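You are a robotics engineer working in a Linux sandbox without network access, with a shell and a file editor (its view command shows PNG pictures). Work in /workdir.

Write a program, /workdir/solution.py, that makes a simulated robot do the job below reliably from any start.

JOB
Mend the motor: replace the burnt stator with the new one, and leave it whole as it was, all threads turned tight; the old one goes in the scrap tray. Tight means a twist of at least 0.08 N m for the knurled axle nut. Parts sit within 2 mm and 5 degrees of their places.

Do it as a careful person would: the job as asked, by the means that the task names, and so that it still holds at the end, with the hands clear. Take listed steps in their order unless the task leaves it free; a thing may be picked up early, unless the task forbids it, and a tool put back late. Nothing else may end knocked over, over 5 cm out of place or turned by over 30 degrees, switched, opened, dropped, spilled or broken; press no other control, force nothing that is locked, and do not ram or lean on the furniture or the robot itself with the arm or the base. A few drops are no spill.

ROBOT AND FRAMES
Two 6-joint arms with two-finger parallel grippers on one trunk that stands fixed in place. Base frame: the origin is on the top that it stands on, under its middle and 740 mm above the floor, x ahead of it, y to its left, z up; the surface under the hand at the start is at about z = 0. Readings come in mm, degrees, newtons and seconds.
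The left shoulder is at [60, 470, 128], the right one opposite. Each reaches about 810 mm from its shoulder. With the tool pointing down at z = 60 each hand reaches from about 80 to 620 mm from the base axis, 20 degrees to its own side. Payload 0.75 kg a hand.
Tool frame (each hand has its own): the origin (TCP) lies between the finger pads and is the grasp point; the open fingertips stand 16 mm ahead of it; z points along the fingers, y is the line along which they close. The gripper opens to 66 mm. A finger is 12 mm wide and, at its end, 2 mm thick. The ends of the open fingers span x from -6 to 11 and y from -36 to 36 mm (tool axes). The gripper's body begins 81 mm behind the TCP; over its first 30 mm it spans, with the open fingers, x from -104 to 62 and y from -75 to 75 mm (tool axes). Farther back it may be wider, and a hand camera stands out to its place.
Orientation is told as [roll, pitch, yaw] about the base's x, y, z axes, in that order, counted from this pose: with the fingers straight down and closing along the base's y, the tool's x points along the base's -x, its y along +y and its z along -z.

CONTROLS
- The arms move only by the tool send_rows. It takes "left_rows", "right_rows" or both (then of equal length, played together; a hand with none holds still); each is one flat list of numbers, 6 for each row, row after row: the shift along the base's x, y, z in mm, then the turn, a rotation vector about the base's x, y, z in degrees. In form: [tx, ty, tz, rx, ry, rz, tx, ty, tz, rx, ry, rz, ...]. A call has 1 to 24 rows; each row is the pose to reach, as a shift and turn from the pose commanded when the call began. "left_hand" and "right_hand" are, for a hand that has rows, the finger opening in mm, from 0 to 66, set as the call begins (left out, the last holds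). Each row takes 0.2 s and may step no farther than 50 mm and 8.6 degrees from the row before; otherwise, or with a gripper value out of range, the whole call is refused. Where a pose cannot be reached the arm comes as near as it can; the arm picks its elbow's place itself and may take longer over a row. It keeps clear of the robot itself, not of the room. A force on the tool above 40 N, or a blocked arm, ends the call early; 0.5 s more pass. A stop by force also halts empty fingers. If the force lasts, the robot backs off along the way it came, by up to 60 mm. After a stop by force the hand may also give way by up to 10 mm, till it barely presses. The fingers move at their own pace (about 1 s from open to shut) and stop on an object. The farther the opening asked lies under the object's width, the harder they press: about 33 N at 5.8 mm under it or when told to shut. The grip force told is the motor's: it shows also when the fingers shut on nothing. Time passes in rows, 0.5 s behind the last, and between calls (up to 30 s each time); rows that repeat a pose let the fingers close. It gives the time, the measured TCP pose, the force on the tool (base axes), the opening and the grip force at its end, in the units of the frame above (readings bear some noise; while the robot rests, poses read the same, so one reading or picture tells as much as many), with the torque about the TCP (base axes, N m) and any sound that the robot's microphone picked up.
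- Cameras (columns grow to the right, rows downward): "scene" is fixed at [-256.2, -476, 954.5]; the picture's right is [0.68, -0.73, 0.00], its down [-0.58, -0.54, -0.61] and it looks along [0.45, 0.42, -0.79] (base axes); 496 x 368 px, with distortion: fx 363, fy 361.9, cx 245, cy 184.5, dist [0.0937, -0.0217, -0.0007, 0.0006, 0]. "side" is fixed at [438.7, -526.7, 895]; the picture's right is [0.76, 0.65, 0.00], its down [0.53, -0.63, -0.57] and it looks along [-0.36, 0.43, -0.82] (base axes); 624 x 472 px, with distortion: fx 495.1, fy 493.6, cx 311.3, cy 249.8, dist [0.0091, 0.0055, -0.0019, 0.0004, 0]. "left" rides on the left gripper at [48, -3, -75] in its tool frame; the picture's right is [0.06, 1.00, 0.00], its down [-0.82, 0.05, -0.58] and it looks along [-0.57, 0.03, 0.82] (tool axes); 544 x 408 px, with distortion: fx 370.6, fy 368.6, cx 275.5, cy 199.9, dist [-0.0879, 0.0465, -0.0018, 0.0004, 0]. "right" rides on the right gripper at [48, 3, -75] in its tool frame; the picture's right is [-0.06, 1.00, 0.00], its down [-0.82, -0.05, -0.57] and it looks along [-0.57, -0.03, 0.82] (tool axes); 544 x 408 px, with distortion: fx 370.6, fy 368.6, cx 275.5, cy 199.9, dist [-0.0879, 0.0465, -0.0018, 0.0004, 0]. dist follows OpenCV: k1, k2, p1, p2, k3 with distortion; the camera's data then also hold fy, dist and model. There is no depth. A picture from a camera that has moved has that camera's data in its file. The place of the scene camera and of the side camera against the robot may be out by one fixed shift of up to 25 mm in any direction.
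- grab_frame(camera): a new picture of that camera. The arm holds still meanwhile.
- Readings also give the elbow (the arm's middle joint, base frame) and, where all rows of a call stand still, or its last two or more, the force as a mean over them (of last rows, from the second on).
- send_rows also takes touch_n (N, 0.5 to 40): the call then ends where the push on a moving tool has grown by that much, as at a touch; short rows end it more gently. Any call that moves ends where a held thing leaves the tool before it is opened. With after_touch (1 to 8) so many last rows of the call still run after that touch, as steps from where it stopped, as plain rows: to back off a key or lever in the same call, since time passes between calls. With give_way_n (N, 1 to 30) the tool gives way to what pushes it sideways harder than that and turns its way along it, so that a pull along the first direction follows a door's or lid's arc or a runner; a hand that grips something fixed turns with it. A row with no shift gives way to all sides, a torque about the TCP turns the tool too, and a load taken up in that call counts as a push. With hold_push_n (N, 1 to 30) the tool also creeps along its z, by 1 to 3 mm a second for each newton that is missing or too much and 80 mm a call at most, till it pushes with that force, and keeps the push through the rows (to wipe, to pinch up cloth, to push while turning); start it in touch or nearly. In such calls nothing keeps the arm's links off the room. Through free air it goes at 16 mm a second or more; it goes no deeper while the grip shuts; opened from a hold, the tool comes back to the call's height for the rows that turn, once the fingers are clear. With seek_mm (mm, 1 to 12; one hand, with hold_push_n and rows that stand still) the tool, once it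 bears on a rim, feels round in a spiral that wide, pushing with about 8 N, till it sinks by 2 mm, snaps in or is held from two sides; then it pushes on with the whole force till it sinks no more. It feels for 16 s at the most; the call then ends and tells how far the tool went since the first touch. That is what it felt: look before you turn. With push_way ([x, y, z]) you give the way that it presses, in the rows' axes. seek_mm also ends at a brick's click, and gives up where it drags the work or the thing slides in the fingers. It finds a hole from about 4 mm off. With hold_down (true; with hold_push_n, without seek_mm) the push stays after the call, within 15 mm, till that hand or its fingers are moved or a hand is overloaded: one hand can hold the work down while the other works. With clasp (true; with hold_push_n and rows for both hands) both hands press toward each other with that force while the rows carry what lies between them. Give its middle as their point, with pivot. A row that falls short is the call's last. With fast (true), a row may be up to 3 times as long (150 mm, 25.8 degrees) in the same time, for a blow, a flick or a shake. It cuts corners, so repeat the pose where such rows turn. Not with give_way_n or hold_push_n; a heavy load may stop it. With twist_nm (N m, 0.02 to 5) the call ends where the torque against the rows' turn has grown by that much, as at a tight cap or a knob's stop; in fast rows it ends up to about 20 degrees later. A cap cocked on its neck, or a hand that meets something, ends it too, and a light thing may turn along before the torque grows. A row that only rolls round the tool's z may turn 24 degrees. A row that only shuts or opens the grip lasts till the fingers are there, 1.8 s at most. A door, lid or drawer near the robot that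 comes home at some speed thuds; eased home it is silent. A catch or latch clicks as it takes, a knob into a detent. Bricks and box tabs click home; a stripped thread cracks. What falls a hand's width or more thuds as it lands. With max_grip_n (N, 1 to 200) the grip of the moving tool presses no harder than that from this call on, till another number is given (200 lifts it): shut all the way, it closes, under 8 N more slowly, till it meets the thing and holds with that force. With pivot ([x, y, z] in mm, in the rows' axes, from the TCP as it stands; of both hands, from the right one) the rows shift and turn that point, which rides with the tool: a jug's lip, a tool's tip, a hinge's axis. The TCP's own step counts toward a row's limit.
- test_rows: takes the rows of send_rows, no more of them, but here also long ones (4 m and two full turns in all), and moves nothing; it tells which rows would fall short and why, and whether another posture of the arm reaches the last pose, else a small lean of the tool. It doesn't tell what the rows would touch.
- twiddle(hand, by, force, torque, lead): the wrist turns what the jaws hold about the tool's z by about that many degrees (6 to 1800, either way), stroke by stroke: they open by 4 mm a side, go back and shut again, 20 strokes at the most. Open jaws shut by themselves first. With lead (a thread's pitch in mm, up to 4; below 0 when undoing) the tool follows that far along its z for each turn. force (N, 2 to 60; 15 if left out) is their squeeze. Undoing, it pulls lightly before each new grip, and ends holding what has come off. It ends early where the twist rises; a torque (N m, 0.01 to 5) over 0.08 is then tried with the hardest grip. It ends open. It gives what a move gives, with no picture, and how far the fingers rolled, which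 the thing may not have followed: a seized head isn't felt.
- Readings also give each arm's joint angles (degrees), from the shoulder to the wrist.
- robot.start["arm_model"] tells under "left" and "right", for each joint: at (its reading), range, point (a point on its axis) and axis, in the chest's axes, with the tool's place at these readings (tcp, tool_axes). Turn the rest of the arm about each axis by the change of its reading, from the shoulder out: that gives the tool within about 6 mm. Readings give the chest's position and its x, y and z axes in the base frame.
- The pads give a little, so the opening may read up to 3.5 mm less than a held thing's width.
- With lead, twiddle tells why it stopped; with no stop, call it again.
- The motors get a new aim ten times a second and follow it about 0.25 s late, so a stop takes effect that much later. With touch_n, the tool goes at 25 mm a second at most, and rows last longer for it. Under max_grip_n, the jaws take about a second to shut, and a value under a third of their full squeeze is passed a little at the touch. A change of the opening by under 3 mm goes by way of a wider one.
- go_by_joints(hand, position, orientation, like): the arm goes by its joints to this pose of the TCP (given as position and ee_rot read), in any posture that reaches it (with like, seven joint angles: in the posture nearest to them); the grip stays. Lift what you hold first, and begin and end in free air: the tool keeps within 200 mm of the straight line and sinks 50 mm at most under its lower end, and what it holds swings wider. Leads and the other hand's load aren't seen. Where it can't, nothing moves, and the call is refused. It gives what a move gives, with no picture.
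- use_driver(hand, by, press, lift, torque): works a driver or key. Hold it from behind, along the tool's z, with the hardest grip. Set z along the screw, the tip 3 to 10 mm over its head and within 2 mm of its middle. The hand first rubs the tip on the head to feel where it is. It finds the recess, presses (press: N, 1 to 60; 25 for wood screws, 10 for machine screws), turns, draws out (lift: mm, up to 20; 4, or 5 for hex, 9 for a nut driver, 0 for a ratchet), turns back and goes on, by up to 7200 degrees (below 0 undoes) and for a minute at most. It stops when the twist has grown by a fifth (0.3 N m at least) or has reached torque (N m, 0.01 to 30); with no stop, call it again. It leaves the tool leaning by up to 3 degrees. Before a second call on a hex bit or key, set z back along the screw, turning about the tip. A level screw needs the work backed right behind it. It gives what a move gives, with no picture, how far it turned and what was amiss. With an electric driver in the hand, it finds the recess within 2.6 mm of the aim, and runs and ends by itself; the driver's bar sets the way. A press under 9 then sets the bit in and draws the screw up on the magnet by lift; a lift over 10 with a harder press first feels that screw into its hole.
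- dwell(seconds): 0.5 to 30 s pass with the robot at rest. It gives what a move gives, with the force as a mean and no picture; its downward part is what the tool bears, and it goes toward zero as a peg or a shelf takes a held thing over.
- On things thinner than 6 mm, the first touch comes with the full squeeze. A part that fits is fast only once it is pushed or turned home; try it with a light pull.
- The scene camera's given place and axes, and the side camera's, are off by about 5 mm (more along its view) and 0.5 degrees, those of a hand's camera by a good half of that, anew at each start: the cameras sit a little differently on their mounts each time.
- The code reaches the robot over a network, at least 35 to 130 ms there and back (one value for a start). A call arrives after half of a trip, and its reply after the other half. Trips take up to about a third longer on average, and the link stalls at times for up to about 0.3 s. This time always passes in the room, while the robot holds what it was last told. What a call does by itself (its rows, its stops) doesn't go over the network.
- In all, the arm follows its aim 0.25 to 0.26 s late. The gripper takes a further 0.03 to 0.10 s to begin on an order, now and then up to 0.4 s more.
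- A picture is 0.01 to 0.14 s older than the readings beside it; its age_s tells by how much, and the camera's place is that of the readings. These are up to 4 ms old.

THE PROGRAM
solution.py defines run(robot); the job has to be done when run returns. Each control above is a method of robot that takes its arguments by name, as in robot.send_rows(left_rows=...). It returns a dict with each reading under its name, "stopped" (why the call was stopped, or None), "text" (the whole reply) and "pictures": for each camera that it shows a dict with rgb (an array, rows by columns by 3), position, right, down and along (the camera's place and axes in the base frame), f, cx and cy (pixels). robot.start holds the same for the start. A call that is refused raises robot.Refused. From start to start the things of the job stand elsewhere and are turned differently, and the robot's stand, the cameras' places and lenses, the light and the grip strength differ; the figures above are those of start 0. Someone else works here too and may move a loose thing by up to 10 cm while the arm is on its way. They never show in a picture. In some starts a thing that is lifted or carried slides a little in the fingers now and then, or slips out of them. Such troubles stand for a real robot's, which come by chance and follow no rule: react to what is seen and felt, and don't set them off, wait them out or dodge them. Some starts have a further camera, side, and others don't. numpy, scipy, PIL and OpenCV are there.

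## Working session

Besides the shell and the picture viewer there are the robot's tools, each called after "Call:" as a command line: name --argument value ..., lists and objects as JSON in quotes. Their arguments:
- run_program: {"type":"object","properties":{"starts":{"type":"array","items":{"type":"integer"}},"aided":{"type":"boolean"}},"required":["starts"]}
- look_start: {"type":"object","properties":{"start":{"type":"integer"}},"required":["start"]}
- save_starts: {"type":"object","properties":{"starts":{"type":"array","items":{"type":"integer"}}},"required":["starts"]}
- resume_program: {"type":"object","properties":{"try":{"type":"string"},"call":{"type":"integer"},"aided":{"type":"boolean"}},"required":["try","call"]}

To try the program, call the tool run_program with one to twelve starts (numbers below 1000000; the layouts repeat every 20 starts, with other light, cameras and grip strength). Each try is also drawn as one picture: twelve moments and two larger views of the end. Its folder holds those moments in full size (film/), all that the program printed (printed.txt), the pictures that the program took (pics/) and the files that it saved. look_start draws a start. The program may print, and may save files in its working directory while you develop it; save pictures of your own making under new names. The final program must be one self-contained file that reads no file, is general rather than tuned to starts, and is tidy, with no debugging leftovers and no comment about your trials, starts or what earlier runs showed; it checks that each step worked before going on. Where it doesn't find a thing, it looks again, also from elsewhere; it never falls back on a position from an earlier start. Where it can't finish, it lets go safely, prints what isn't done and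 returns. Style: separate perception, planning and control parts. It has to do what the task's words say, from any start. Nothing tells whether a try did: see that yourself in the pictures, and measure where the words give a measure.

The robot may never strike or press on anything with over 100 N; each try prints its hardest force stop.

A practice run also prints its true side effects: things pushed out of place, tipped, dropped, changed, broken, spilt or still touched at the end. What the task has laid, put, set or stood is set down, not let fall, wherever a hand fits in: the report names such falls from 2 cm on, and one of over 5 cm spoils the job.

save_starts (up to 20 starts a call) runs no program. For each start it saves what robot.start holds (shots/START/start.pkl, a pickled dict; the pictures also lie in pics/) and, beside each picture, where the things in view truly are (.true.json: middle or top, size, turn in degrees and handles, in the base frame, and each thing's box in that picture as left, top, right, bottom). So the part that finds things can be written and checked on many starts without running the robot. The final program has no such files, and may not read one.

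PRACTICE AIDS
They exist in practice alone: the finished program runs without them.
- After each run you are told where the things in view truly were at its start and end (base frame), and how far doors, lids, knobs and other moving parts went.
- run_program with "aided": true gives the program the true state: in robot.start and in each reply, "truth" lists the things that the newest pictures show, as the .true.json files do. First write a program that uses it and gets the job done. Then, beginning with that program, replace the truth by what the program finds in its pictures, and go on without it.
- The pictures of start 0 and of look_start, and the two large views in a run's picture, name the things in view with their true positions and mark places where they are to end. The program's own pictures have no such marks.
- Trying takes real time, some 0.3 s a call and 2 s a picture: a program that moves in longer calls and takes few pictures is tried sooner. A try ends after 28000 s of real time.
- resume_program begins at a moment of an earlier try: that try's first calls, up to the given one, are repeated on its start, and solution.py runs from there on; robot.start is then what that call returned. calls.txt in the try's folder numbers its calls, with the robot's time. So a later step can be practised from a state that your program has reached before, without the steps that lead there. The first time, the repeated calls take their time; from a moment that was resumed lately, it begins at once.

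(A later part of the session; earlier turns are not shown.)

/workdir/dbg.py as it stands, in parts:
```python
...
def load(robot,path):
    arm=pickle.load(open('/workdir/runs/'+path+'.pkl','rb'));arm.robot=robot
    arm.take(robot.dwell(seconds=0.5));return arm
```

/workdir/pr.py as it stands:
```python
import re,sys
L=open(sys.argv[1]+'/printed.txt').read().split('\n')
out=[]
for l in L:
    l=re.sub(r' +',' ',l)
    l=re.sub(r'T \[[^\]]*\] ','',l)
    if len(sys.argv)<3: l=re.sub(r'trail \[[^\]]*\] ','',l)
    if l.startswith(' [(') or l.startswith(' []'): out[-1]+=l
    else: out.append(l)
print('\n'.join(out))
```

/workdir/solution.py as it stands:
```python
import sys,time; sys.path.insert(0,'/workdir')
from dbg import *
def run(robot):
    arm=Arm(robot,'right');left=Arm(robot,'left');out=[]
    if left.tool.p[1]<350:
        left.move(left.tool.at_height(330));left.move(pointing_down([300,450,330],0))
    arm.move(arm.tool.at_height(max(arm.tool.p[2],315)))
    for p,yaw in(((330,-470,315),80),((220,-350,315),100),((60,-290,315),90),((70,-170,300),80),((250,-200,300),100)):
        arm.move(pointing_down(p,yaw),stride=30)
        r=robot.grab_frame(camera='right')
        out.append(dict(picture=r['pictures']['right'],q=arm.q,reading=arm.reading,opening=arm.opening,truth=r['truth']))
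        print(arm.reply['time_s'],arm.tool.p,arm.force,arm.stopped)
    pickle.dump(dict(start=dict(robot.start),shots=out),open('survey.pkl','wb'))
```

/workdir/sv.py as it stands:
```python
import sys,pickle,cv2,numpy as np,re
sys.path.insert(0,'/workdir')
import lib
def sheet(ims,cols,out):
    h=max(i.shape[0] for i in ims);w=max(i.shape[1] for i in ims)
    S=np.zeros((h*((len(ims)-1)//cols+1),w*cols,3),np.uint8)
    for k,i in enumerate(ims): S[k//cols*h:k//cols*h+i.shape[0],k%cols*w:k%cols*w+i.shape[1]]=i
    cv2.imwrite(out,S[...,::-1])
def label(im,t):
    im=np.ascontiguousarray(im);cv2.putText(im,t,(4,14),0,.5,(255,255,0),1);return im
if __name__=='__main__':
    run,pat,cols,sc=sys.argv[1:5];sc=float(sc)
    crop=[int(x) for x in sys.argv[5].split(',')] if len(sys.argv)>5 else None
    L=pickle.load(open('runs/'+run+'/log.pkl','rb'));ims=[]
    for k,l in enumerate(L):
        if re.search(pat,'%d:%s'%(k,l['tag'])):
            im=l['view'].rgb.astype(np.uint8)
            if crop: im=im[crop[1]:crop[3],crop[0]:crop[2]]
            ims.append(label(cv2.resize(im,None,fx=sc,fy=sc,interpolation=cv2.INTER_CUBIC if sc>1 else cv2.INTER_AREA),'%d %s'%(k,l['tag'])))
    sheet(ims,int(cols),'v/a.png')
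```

Call:
run_program --starts '[20,21,22,23,24,25,26,27,28,29]' --aided true

```text
start 20: the program ran to its end; ended at 13 s after 11 calls; force stops 0; side effects: none; picture: runs/015_start20/film.png
truly, at the start (base frame, mm): new stator middle [68.0, -278.0, 10.0], turned 81.0 degrees; purple motor bell middle [108.0, -20.0, 80.0], turned -90.0 degrees; long white propeller middle [108.0, -20.0, 98.0], turned -90.0 degrees; red thrust bearing middle [108.0, -20.0, 107.0], turned -90.0 degrees; knurled axle nut middle [108.0, -20.0, 124.0], turned -90.0 degrees; scrap tray top [199.0, -360.0, 4.0], turned -73.0 degrees; scrap tray middle [199.0, -360.0, 12.0], turned -73.0 degrees; duct tape middle [483.0, 410.0, 24.0], turned -60.0 degrees; ruler middle [513.0, -430.0, 2.0], turned -84.0 degrees; leaflet middle [403.0, -42.0, 133.0], turned -93.0 degrees
truly, at the end (base frame, mm): new stator middle [68.0, -278.0, 10.0], turned 81.0 degrees; purple motor bell middle [108.0, -20.0, 80.0], turned -90.0 degrees; long white propeller middle [108.0, -20.0, 98.0], turned -90.0 degrees; red thrust bearing middle [108.0, -20.0, 107.0], turned -90.0 degrees; knurled axle nut middle [108.0, -20.0, 124.0], turned -90.0 degrees; burnt stator middle [108.0, -20.0, 76.0], turned -90.0 degrees; scrap tray top [199.0, -360.0, 4.0], turned -73.0 degrees; leaflet middle [403.0, -42.0, 133.0], turned -93.0 degrees; scrap tray middle [199.0, -360.0, 12.0], turned -73.0 degrees; duct tape middle [483.0, 410.0, 24.0], turned -60.0 degrees
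4.9 [ 331.6 -468.8  311.8] [-9.1  0.9 -6.5] None
6.8 [ 220.6 -350.2  315.8] [8.  4.  6.1] None
8.8 [  59.6 -285.9  314.4] [ 0.8 -5.9 -6.9] None
10.3 [  71.4 -169.2  297.3] [-1.5 -9.4 -6. ] None
12.5 [ 249.4 -196.3  294.1] [-5.  -8.3 -9.2] None

start 21: the program ran to its end; ended at 12 s after 11 calls; force stops 0; side effects: none; picture: runs/015_start21/film.png
truly, at the start (base frame, mm): new stator middle [75.0, -188.0, 10.0], turned 140.0 degrees; purple motor bell middle [108.0, -20.0, 80.0], turned -90.0 degrees; long white propeller middle [108.0, -20.0, 98.0], turned -90.0 degrees; red thrust bearing middle [108.0, -20.0, 107.0], turned -90.0 degrees; knurled axle nut middle [108.0, -20.0, 124.0], turned -90.0 degrees; scrap tray top [169.0, -174.0, 4.0], turned 94.0 degrees; duct tape middle [483.0, 410.0, 24.0], turned -60.0 degrees; scrap tray middle [169.0, -174.0, 12.0], turned 94.0 degrees; ruler middle [513.0, -430.0, 2.0], turned -84.0 degrees; leaflet middle [408.0, -33.0, 133.0], turned -96.0 degrees
truly, at the end (base frame, mm): new stator middle [75.0, -188.0, 10.0], turned 140.0 degrees; purple motor bell middle [108.0, -20.0, 80.0], turned -90.0 degrees; long white propeller middle [108.0, -20.0, 98.0], turned -90.0 degrees; red thrust bearing middle [108.0, -20.0, 107.0], turned -90.0 degrees; knurled axle nut middle [108.0, -20.0, 124.0], turned -90.0 degrees; burnt stator middle [108.0, -20.0, 76.0], turned -90.0 degrees; scrap tray top [169.0, -174.0, 4.0], turned 94.0 degrees; duct tape middle [483.0, 410.0, 24.0], turned -60.0 degrees; scrap tray middle [169.0, -174.0, 12.0], turned 94.0 degrees; leaflet middle [408.0, -33.0, 133.0], turned -96.0 degrees
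4.9 [ 331.5 -470.   313.5] [-6.5  1.9 -4.8] None
6.7 [ 221.7 -351.5  317.7] [6.3 4.2 4.9] None
8.5 [  57.4 -289.   313.7] [ 0.2 -5.8 -6.8] None
10.2 [  66.3 -169.   295.9] [-0.7 -8.3 -5.7] None
12.3 [ 252.6 -198.9  298. ] [-5.8 -6.5 -8.2] None

start 22: the program ran to its end; ended at 13 s after 11 calls; force stops 0; side effects: none; picture: runs/015_start22/film.png
truly, at the start (base frame, mm): new stator middle [201.0, -100.0, 10.0], turned -170.0 degrees; purple motor bell middle [108.0, 30.0, 80.0], turned -90.0 degrees; long white propeller middle [108.0, 30.0, 98.0], turned -90.0 degrees; knurled axle nut middle [108.0, 30.0, 124.0], turned -90.0 degrees; scrap tray top [65.0, -165.0, 4.0], turned -121.0 degrees; duct tape middle [483.0, 460.0, 24.0], turned -60.0 degrees; ruler middle [513.0, -380.0, 2.0], turned -84.0 degrees; scrap tray middle [65.0, -165.0, 12.0], turned -121.0 degrees
truly, at the end (base frame, mm): new stator middle [201.0, -100.0, 10.0], turned -170.0 degrees; purple motor bell middle [108.0, 30.0, 80.0], turned -90.0 degrees; long white propeller middle [108.0, 30.0, 98.0], turned -90.0 degrees; red thrust bearing middle [108.0, 30.0, 107.0], turned -90.0 degrees; knurled axle nut middle [108.0, 30.0, 124.0], turned -90.0 degrees; burnt stator middle [108.0, 30.0, 76.0], turned -90.0 degrees; scrap tray top [65.0, -165.0, 4.0], turned -121.0 degrees; scrap tray middle [65.0, -165.0, 12.0], turned -121.0 degrees; duct tape middle [483.0, 460.0, 24.0], turned -60.0 degrees; leaflet middle [384.0, 95.0, 133.0], turned -80.0 degrees; ruler middle [513.0, -380.0, 2.0], turned -84.0 degrees
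4.7 [ 331.2 -470.2  311.9] [-1.8  0.7  0.9] None
6.8 [ 220.3 -349.7  313.8] [5.4 3.8 5.4] None
8.8 [  60.5 -287.5  312.2] [ 0.3 -5.9 -5.7] None
10.4 [  68.4 -168.5  297.6] [-0.7 -8.4 -5.9] None
12.6 [ 251.4 -197.2  296.4] [-5.6 -6.7 -6.8] None

start 23: the program ran to its end; ended at 12 s after 11 calls; force stops 0; side effects: none; picture: runs/015_start23/film.png
truly, at the start (base frame, mm): new stator middle [138.0, -145.0, 10.0], turned 45.0 degrees; purple motor bell middle [158.0, 30.0, 80.0], turned -90.0 degrees; long white propeller middle [158.0, 30.0, 98.0], turned -90.0 degrees; red thrust bearing middle [158.0, 30.0, 107.0], turned -90.0 degrees; knurled axle nut middle [158.0, 30.0, 124.0], turned -90.0 degrees; scrap tray top [247.0, -308.0, 4.0], turned -56.0 degrees; scrap tray middle [247.0, -308.0, 12.0], turned -56.0 degrees; duct tape middle [533.0, 460.0, 24.0], turned -60.0 degrees; ruler middle [563.0, -380.0, 2.0], turned -84.0 degrees
truly, at the end (base frame, mm): new stator middle [138.0, -145.0, 10.0], turned 45.0 degrees; purple motor bell middle [158.0, 30.0, 80.0], turned -90.0 degrees; long white propeller middle [158.0, 30.0, 98.0], turned -90.0 degrees; red thrust bearing middle [158.0, 30.0, 107.0], turned -90.0 degrees; knurled axle nut middle [158.0, 30.0, 124.0], turned -90.0 degrees; burnt stator middle [158.0, 30.0, 76.0], turned -90.0 degrees; scrap tray top [247.0, -308.0, 4.0], turned -56.0 degrees; duct tape middle [533.0, 460.0, 24.0], turned -60.0 degrees; scrap tray middle [247.0, -308.0, 12.0], turned -56.0 degrees; leaflet middle [390.0, 65.0, 133.0], turned -97.0 degrees
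4.8 [ 332.8 -470.   314.3] [-7.9  2.  -9.3] None
6.7 [ 221.5 -352.4  317.5] [6.5 4.2 7.1] None
8.5 [  57.5 -287.8  313.3] [ 0.4 -5.4 -7.3] None
10.0 [  67.6 -168.9  296.6] [-0.7 -8.2 -6.6] None
12.1 [ 251.5 -197.2  297.2] [-5.6 -8.8 -7.7] None

start 24: the program ran to its end; ended at 13 s after 11 calls; force stops 0; side effects: none; picture: runs/015_start24/film.png
truly, at the start (base frame, mm): new stator middle [197.0, -103.0, 10.0], turned 152.0 degrees; purple motor bell middle [158.0, 30.0, 80.0], turned -90.0 degrees; long white propeller middle [158.0, 30.0, 98.0], turned -90.0 degrees; red thrust bearing middle [158.0, 30.0, 107.0], turned -90.0 degrees; knurled axle nut middle [158.0, 30.0, 124.0], turned -90.0 degrees; scrap tray top [179.0, -254.0, 4.0], turned -80.0 degrees; duct tape middle [533.0, 460.0, 24.0], turned -60.0 degrees; scrap tray middle [179.0, -254.0, 12.0], turned -80.0 degrees; ruler middle [563.0, -380.0, 2.0], turned -84.0 degrees; leaflet middle [387.0, 87.0, 133.0], turned -96.0 degrees
truly, at the end (base frame, mm): new stator middle [197.0, -103.0, 10.0], turned 152.0 degrees; purple motor bell middle [158.0, 30.0, 80.0], turned -90.0 degrees; long white propeller middle [158.0, 30.0, 98.0], turned -90.0 degrees; red thrust bearing middle [158.0, 30.0, 107.0], turned -90.0 degrees; knurled axle nut middle [158.0, 30.0, 124.0], turned -90.0 degrees; burnt stator middle [158.0, 30.0, 76.0], turned -90.0 degrees; scrap tray top [179.0, -254.0, 4.0], turned -80.0 degrees; duct tape middle [533.0, 460.0, 24.0], turned -60.0 degrees; scrap tray middle [179.0, -254.0, 12.0], turned -80.0 degrees; leaflet middle [387.0, 87.0, 133.0], turned -96.0 degrees
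5.0 [ 329.7 -469.5  316.8] [10.   0.7  7.7] None
6.8 [ 219.3 -354.2  317.6] [6.9 5.1 7.7] None
8.7 [  57.6 -288.9  314. ] [ 1.2 -7.3 -8.3] None
10.5 [  65.2 -167.6  295.1] [-0.4 -9.5 -9. ] None
12.5 [ 252.5 -199.8  297.2] [-6.3 -8.9 -9. ] None

start 25: the program ran to its end; ended at 13 s after 11 calls; force stops 0; side effects: none; picture: runs/015_start25/film.png
truly, at the start (base frame, mm): new stator middle [40.0, -192.0, 10.0], turned -11.0 degrees; purple motor bell middle [158.0, 30.0, 80.0], turned -90.0 degrees; long white propeller middle [158.0, 30.0, 98.0], turned -90.0 degrees; red thrust bearing middle [158.0, 30.0, 107.0], turned -90.0 degrees; knurled axle nut middle [158.0, 30.0, 124.0], turned -90.0 degrees; burnt stator middle [158.0, 30.0, 76.0], turned -90.0 degrees; scrap tray top [188.0, -180.0, 4.0], turned -15.0 degrees; duct tape middle [533.0, 460.0, 24.0], turned -60.0 degrees; scrap tray middle [188.0, -180.0, 12.0], turned -15.0 degrees
truly, at the end (base frame, mm): new stator middle [40.0, -192.0, 10.0], turned -11.0 degrees; purple motor bell middle [158.0, 30.0, 80.0], turned -90.0 degrees; long white propeller middle [158.0, 30.0, 98.0], turned -90.0 degrees; red thrust bearing middle [158.0, 30.0, 107.0], turned -90.0 degrees; knurled axle nut middle [158.0, 30.0, 124.0], turned -90.0 degrees; burnt stator middle [158.0, 30.0, 76.0], turned -90.0 degrees; scrap tray top [188.0, -180.0, 4.0], turned -15.0 degrees; scrap tray middle [188.0, -180.0, 12.0], turned -15.0 degrees; duct tape middle [533.0, 460.0, 24.0], turned -60.0 degrees; leaflet middle [474.0, 34.0, 133.0], turned -83.0 degrees
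4.8 [ 330.5 -468.1  309.9] [-0.7  0.8  4.8] None
6.7 [ 220.3 -351.   315.1] [6.3 4.6 6.6] None
8.6 [  61.5 -290.7  313.9] [-0.4 -6.2 -6.8] None
10.3 [  65.4 -168.7  296.4] [-0.1 -9.5 -6.1] None
12.5 [ 249.5 -196.4  296.7] [-6.9 -8.8 -9. ] None

start 26: the program ran to its end; ended at 12 s after 11 calls; force stops 0; side effects: none; picture: runs/015_start26/film.png
truly, at the start (base frame, mm): new stator middle [171.0, -188.0, 10.0], turned 124.0 degrees; purple motor bell middle [158.0, -20.0, 80.0], turned -90.0 degrees; long white propeller middle [158.0, -20.0, 98.0], turned -90.0 degrees; knurled axle nut middle [158.0, -20.0, 124.0], turned -90.0 degrees; scrap tray top [183.0, -320.0, 4.0], turned -92.0 degrees; duct tape middle [533.0, 410.0, 24.0], turned -60.0 degrees; scrap tray middle [183.0, -320.0, 12.0], turned -92.0 degrees; leaflet middle [395.0, -4.0, 133.0], turned -87.0 degrees; ruler middle [563.0, -430.0, 2.0], turned -84.0 degrees
truly, at the end (base frame, mm): new stator middle [171.0, -188.0, 10.0], turned 124.0 degrees; purple motor bell middle [158.0, -20.0, 80.0], turned -90.0 degrees; long white propeller middle [158.0, -20.0, 98.0], turned -90.0 degrees; red thrust bearing middle [158.0, -20.0, 107.0], turned -90.0 degrees; knurled axle nut middle [158.0, -20.0, 124.0], turned -90.0 degrees; burnt stator middle [158.0, -20.0, 76.0], turned -90.0 degrees; scrap tray top [183.0, -320.0, 4.0], turned -92.0 degrees; duct tape middle [533.0, 410.0, 24.0], turned -60.0 degrees; scrap tray middle [183.0, -320.0, 12.0], turned -92.0 degrees; leaflet middle [395.0, -4.0, 133.0], turned -87.0 degrees
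4.9 [ 332.  -470.8  313. ] [-7.4  0.1 -7.4] None
6.7 [ 219.7 -351.9  316.2] [6.2 4.  5.4] None
8.6 [  59.4 -287.3  315.2] [-0.2 -6.8 -6.2] None
10.0 [  68.3 -168.6  297.1] [-0.5 -9.3 -5.7] None
12.0 [ 250.7 -197.1  297. ] [-5.3 -8.5 -8.2] None

start 27: the program ran to its end; ended at 12 s after 11 calls; force stops 0; side effects: none; picture: runs/015_start27/film.png
truly, at the start (base frame, mm): new stator middle [173.0, -133.0, 10.0], turned -32.0 degrees; purple motor bell middle [158.0, -20.0, 80.0], turned -90.0 degrees; long white propeller middle [158.0, -20.0, 98.0], turned -90.0 degrees; red thrust bearing middle [158.0, -20.0, 107.0], turned -90.0 degrees; knurled axle nut middle [158.0, -20.0, 124.0], turned -90.0 degrees; scrap tray top [145.0, -246.0, 4.0], turned -44.0 degrees; duct tape middle [533.0, 410.0, 24.0], turned -60.0 degrees; ruler middle [563.0, -430.0, 2.0], turned -84.0 degrees; scrap tray middle [145.0, -246.0, 12.0], turned -44.0 degrees; leaflet middle [385.0, -28.0, 133.0], turned -83.0 degrees
truly, at the end (base frame, mm): new stator middle [173.0, -133.0, 10.0], turned -32.0 degrees; purple motor bell middle [158.0, -20.0, 80.0], turned -90.0 degrees; long white propeller middle [158.0, -20.0, 98.0], turned -90.0 degrees; red thrust bearing middle [158.0, -20.0, 107.0], turned -90.0 degrees; knurled axle nut middle [158.0, -20.0, 124.0], turned -90.0 degrees; burnt stator middle [158.0, -20.0, 76.0], turned -90.0 degrees; scrap tray top [145.0, -246.0, 4.0], turned -44.0 degrees; duct tape middle [533.0, 410.0, 24.0], turned -60.0 degrees; leaflet middle [385.0, -28.0, 133.0], turned -83.0 degrees; scrap tray middle [145.0, -246.0, 12.0], turned -44.0 degrees
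5.0 [ 330.6 -469.7  316.9] [10.7  1.2  6.6] None
6.8 [ 218.3 -353.4  317. ] [7.2 4.9 7.8] None
8.6 [  59.7 -291.6  314.2] [ 0.3 -6.3 -8.5] None
10.2 [  67.9 -170.5  296.6] [-1.  -8.6 -7.9] None
12.3 [ 249.8 -197.5  301.1] [-6.7 -8.  -9.5] None

start 28: the program ran to its end; ended at 12 s after 11 calls; force stops 0; side effects: none; picture: runs/015_start28/film.png
truly, at the start (base frame, mm): new stator middle [127.0, -93.0, 10.0], turned -7.0 degrees; purple motor bell middle [158.0, 30.0, 80.0], turned -90.0 degrees; long white propeller middle [158.0, 30.0, 98.0], turned -90.0 degrees; red thrust bearing middle [158.0, 30.0, 107.0], turned -90.0 degrees; knurled axle nut middle [158.0, 30.0, 124.0], turned -90.0 degrees; scrap tray top [144.0, -330.0, 4.0], turned -68.0 degrees; duct tape middle [533.0, 460.0, 24.0], turned -60.0 degrees; scrap tray middle [144.0, -330.0, 12.0], turned -68.0 degrees
truly, at the end (base frame, mm): new stator middle [127.0, -93.0, 10.0], turned -7.0 degrees; purple motor bell middle [158.0, 30.0, 80.0], turned -90.0 degrees; long white propeller middle [158.0, 30.0, 98.0], turned -90.0 degrees; red thrust bearing middle [158.0, 30.0, 107.0], turned -90.0 degrees; knurled axle nut middle [158.0, 30.0, 124.0], turned -90.0 degrees; burnt stator middle [158.0, 30.0, 76.0], turned -90.0 degrees; scrap tray top [144.0, -330.0, 4.0], turned -68.0 degrees; scrap tray middle [144.0, -330.0, 12.0], turned -68.0 degrees; leaflet middle [388.0, 44.0, 133.0], turned -103.0 degrees; duct tape middle [533.0, 460.0, 24.0], turned -60.0 degrees
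4.6 [ 330.9 -470.   310.7] [-1.4  0.4  3.3] None
6.4 [ 220.9 -352.7  316. ] [6.6 3.8 6.2] None
8.2 [  58.3 -287.8  312.8] [ 1.1 -6.3 -7.1] None
9.6 [  66.2 -168.8  297.5] [-0.8 -8.8 -6.5] None
11.6 [ 251.5 -199.2  297.4] [-6.6 -8.2 -7.9] None

start 29: the program ran to its end; ended at 12 s after 11 calls; force stops 0; side effects: none; picture: runs/015_start29/film.png
truly, at the start (base frame, mm): new stator middle [219.0, -99.0, 10.0], turned 89.0 degrees; purple motor bell middle [158.0, 30.0, 80.0], turned -90.0 degrees; long white propeller middle [158.0, 30.0, 98.0], turned -90.0 degrees; red thrust bearing middle [158.0, 30.0, 107.0], turned -90.0 degrees; knurled axle nut middle [158.0, 30.0, 124.0], turned -90.0 degrees; burnt stator middle [158.0, 30.0, 76.0], turned -90.0 degrees; scrap tray top [132.0, -189.0, 4.0], turned -177.0 degrees; leaflet middle [377.0, -69.0, 133.0], turned -81.0 degrees; duct tape middle [533.0, 460.0, 24.0], turned -60.0 degrees; scrap tray middle [132.0, -189.0, 12.0], turned -177.0 degrees; ruler middle [563.0, -380.0, 2.0], turned -84.0 degrees
truly, at the end (base frame, mm): new stator middle [219.0, -99.0, 10.0], turned 89.0 degrees; purple motor bell middle [158.0, 30.0, 80.0], turned -90.0 degrees; long white propeller middle [158.0, 30.0, 98.0], turned -90.0 degrees; red thrust bearing middle [158.0, 30.0, 107.0], turned -90.0 degrees; knurled axle nut middle [158.0, 30.0, 124.0], turned -90.0 degrees; burnt stator middle [158.0, 30.0, 76.0], turned -90.0 degrees; scrap tray top [132.0, -189.0, 4.0], turned -177.0 degrees; leaflet middle [377.0, -69.0, 133.0], turned -81.0 degrees; scrap tray middle [132.0, -189.0, 12.0], turned -177.0 degrees; duct tape middle [533.0, 460.0, 24.0], turned -60.0 degrees
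4.8 [ 328.3 -471.1  313. ] [0.2 0.9 5.1] None
6.7 [ 222.1 -350.3  315.6] [6.5 3.8 5.4] None
8.6 [  57.8 -286.7  316.6] [ 1.3 -6.1 -6.3] None
10.1 [  65.3 -168.   298.5] [-0.1 -8.8 -6. ] None
12.2 [ 251.7 -201.8  295.2] [-5.7 -7.4 -6.1] None
```

```bash
cd /workdir && python3 - <<'E'
import pickle,numpy as np,cv2
from sv import *
ims=[]
for s in(20,22,27,29):
    S=pickle.load(open(f'runs/015_start{s}/survey.pkl','rb'))
    for k,x in enumerate(S['shots']): ims.append(label(cv2.resize(np.array(x['picture']['rgb'],np.uint8),None,fx=.62,fy=.62,interpolation=cv2.INTER_AREA),f'{s} {k}'))
sheet(ims,5,'v/a.png')
E
```

```text
(no output)
```

View /workdir/v/a.png

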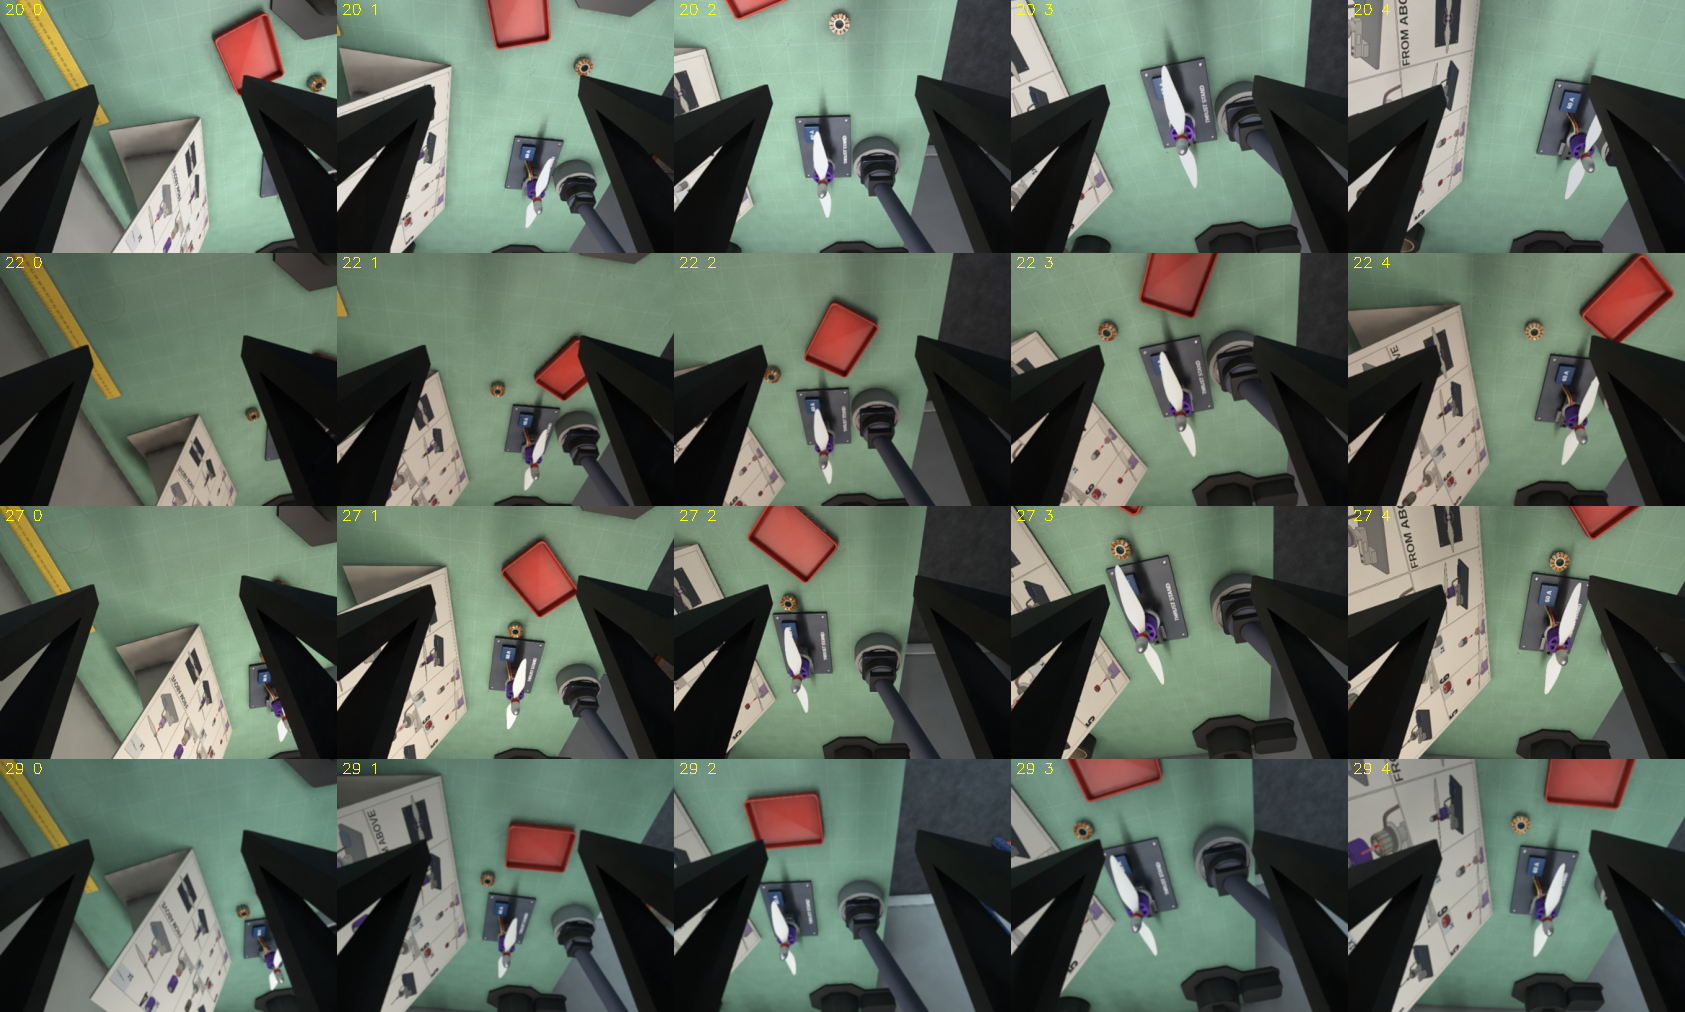

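```bash
cd /workdir && for r in 008 010 012; do echo "--- $r"; cat runs/${r}_start11/solution.py | tail -n +3; done; python3 pr.py runs/012_start11 | cut -c1-190 | tail -22
```

```text
--- 008
def run(robot):
    arm=boot(robot);C=arm.calibration;d=D(robot,arm)
    arm.grip(30)
    d.go(d.at(142,.5));d.snap('over nut')
    d.go(d.at(114.5,.5));d.snap('at nut');d.rep('at nut',px=0)
    d.roll(90,30)
    for k in range(22):
        print('settle',arm.settle(d.at(114+.4*k,0,yaw=0),across=.8,along=1.2,lean=1))
        d.roll(-180,0,wait=4,max_grip_n=20);d.snap('tw');d.rep('tw','knurl',0)
        nut=[x for x in d.T if 'knurl' in x['name']]
        d.roll(180,30,wait=3)
    d.roll(-90);d.go(d.at(124,1));arm.grip(0);d.snap('grip');d.rep('grip','knurl')
    arm.move(arm.tool.moved(UP*40),stride=4);d.snap('up');d.rep('up')
    robot.grab_frame(camera='scene')
    save()
--- 010
def run(robot):
    arm=load(robot,'009_start11/k5');C=arm.calibration;d=D(robot,arm)
    for p,yaw in(([0,-90,110],90),([0,-70,140],90)):
        arm.move(pointing_down(C.stand.p+p,yaw));d.snap('axle')
    def fetch(tag,xy,tip,opening,yaw=90,px=PAD_X):
        arm.grip(opening)
        arm.move(d.at(170,xy=xy,yaw=yaw));arm.move(d.at(tip+60,xy=xy,yaw=yaw));d.snap(tag+' high')
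        d.go(d.at(tip+28,px,xy=xy,yaw=yaw),1.5);d.snap(tag+' above')
        d.go(d.at(tip,px,xy=xy,yaw=yaw),.5);d.snap(tag+' at');d.rep(tag+' at',tag)
        arm.grip(0,max_grip_n=25);d.snap(tag+' grip');d.rep(tag+' grip',tag)
        arm.move(d.at(tip+30,px,xy=xy,yaw=yaw),stride=8)
        arm.move(d.at(170,xy=xy,yaw=yaw));d.snap(tag+' held')
    def fit(tag,tip0,tip1,opening,px=PAD_X):
        arm.move(d.at(170));d.snap(tag+' over');d.go(d.at(tip0,px),.5);d.snap(tag+' aim');d.rep(tag+' aim',tag)
        z=tip0
        while z>tip1:
            z=max(z-7,tip1);arm.move(d.at(z,px),stride=2);d.snap(tag+' in');d.rep(tag+' in %.0f'%z,tag)
        if opening:
            arm.grip(opening);arm.move(d.at(170),stride=8);d.snap(tag+' done');d.rep(tag+' done',tag)
    fetch('new',(195,-160),7,45);fit('new',132,70,45);keep(arm,'k1')
    fetch('purple',(179,-240),9,52);fit('purple',115,73,52);keep(arm,'k2')
    fetch('long',(249,-229),2,34,93);fit('long',126,92,34);keep(arm,'k3')
    fetch('red',(188,-100),2,32);fit('red',126,102,32);keep(arm,'k4')
    fetch('knurl',(29,-122),3,32,px=.5);keep(arm,'k5');fit('knurl',128,118,0,px=.5);keep(arm,'k6')
    robot.grab_frame(camera='scene')
    save()
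--- 012
def run(robot):
    arm=load(robot,'011_start11/k1');C=arm.calibration;d=D(robot,arm)
    def rep(tag,pic=True):
        if pic: d.snap(tag)
        t=arm.tool;r=arm.reply;n=[x for x in d.T if 'centre' in x]
        print(tag,r['time_s'],t.apply([0,0,TIP_Z])-C.stand.p,'yaw %.1f'%wrap(t.yaw+180),'w',arm.opening,r['right_grip_force'],'T',r['right_torque'][2],'tr %.2f'%arm.trail[5],[(x['yaw']) for x in n if x['name'][:3] in('knu','red','lon','pur')],arm.stopped or '', r['text'].split('1.0]]')[-1].replace('\n',' | '))
    for k in range(2):
        d.roll(-180,28,wait=3)
        arm.settle(d.at(114,0,yaw=180),across=.8,along=1.2,lean=1)
        d.roll(180,0,wait=5,max_grip_n=200);rep('tw')
    d.roll(-135,28,wait=3);d.snap('open')
    arm.settle(d.at(113,1,yaw=135),across=.8,along=1.2,lean=1);keep(arm,'k1')
    arm.grip(0);d.roll(40);rep('a')
    for k in range(26):
        d.roll(4);rep('s')
    arm.grip(28);keep(arm,'k2')
    save()
s 738.1 [ -0.37 0.57 112.45] yaw 65.0 w 16.3 32.7 T 0.06 tr -0.01 [-88.0, -89.0, -89.0, -141.0] 
s 739.0 [ -0.37 0.65 112.43] yaw 60.8 w 16.3 32.4 T 0.1 tr 0.09 [-88.0, -89.0, -89.0, -145.0] 
s 739.8 [ -0.24 0.65 112.39] yaw 56.7 w 16.3 33.4 T 0.14 tr 0.25 [-88.0, -89.0, -89.0, -149.0] 
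s 740.7 [ -0.26 0.62 112.46] yaw 52.8 w 16.3 32.8 T 0.14 tr 0.38 [-88.0, -89.0, -89.0, -152.0] 
s 741.6 [ -0.2 0.66 112.47] yaw 48.5 w 16.3 33.1 T 0.16 tr 0.00 [-88.0, -89.0, -89.0, -156.0] 
s 742.5 [ -0.1 0.58 112.43] yaw 44.2 w 16.3 33.4 T 0.13 tr 0.04 [-88.0, -89.0, -89.0, -160.0] 
s 743.3 [ 0.17 0.88 112.5 ] yaw 40.1 w 16.4 32.8 T 0.15 tr 0.23 [-88.0, -89.0, -89.0, -163.0] 
s 744.2 [ 0.39 0.98 112.41] yaw 35.8 w 16.4 33.2 T 0.14 tr 0.10 [-88.0, -89.0, -89.0, -165.0] 
s 745.1 [ 0.87 1.11 112.45] yaw 31.6 w 16.4 33.0 T 0.11 tr 0.08 [-88.0, -89.0, -89.0, -165.0] 
s 745.9 [ 1.2 1.19 112.32] yaw 27.5 w 16.4 32.9 T 0.16 tr 0.18 [-88.0, -89.0, -89.0, -166.0] 
s 746.8 [ 1.37 1.23 112.43] yaw 23.2 w 16.6 33.0 T 0.19 tr -0.01 [-88.0, -89.0, -89.0, -168.0] 
s 747.7 [ 1.7 1.13 112.44] yaw 19.3 w 16.6 33.1 T 0.2 tr 0.41 [-88.0, -89.0, -89.0, -169.0] 
s 748.5 [ 2.27 1.02 112.41] yaw 15.5 w 16.7 33.2 T 0.22 tr 0.60 [-88.0, -89.0, -89.0, -169.0] 
s 749.4 [ 2.64 1.07 112.34] yaw 10.9 w 16.7 33.0 T 0.2 tr -0.42 [-88.0, -89.0, -89.0, -169.0] 
s 750.5 [ 2.85 0.74 112.29] yaw 6.3 w 16.7 33.0 T 0.2 tr -0.13 [-88.0, -89.0, -89.0, -169.0] 
s 751.3 [ 3.77 0.37 112.3 ] yaw 1.8 w 16.7 32.5 T 0.14 tr -0.18 [-88.0, -89.0, -89.0, -169.0] 
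s 752.4 [ 3.71 0.15 112.23] yaw -2.6 w 16.7 32.8 T 0.18 tr -0.03 [-88.0, -89.0, -89.0, -169.0] 
s 753.3 [ 4.1 -0.08 112.11] yaw -6.9 w 16.6 33.4 T 0.23 tr 0.03 [-88.0, -89.0, -89.0, -169.0] 
s 754.2 [ 4.14 -0.5 112. ] yaw -11.1 w 16.6 33.3 T 0.2 tr 0.14 [-88.0, -89.0, -89.0, -169.0] 
s 755.0 [ 3.83 -0.91 112. ] yaw -15.5 w 16.7 32.7 T 0.21 tr -0.02 [-88.0, -89.0, -89.0, -169.0] 
KEPT k2 756.8
```

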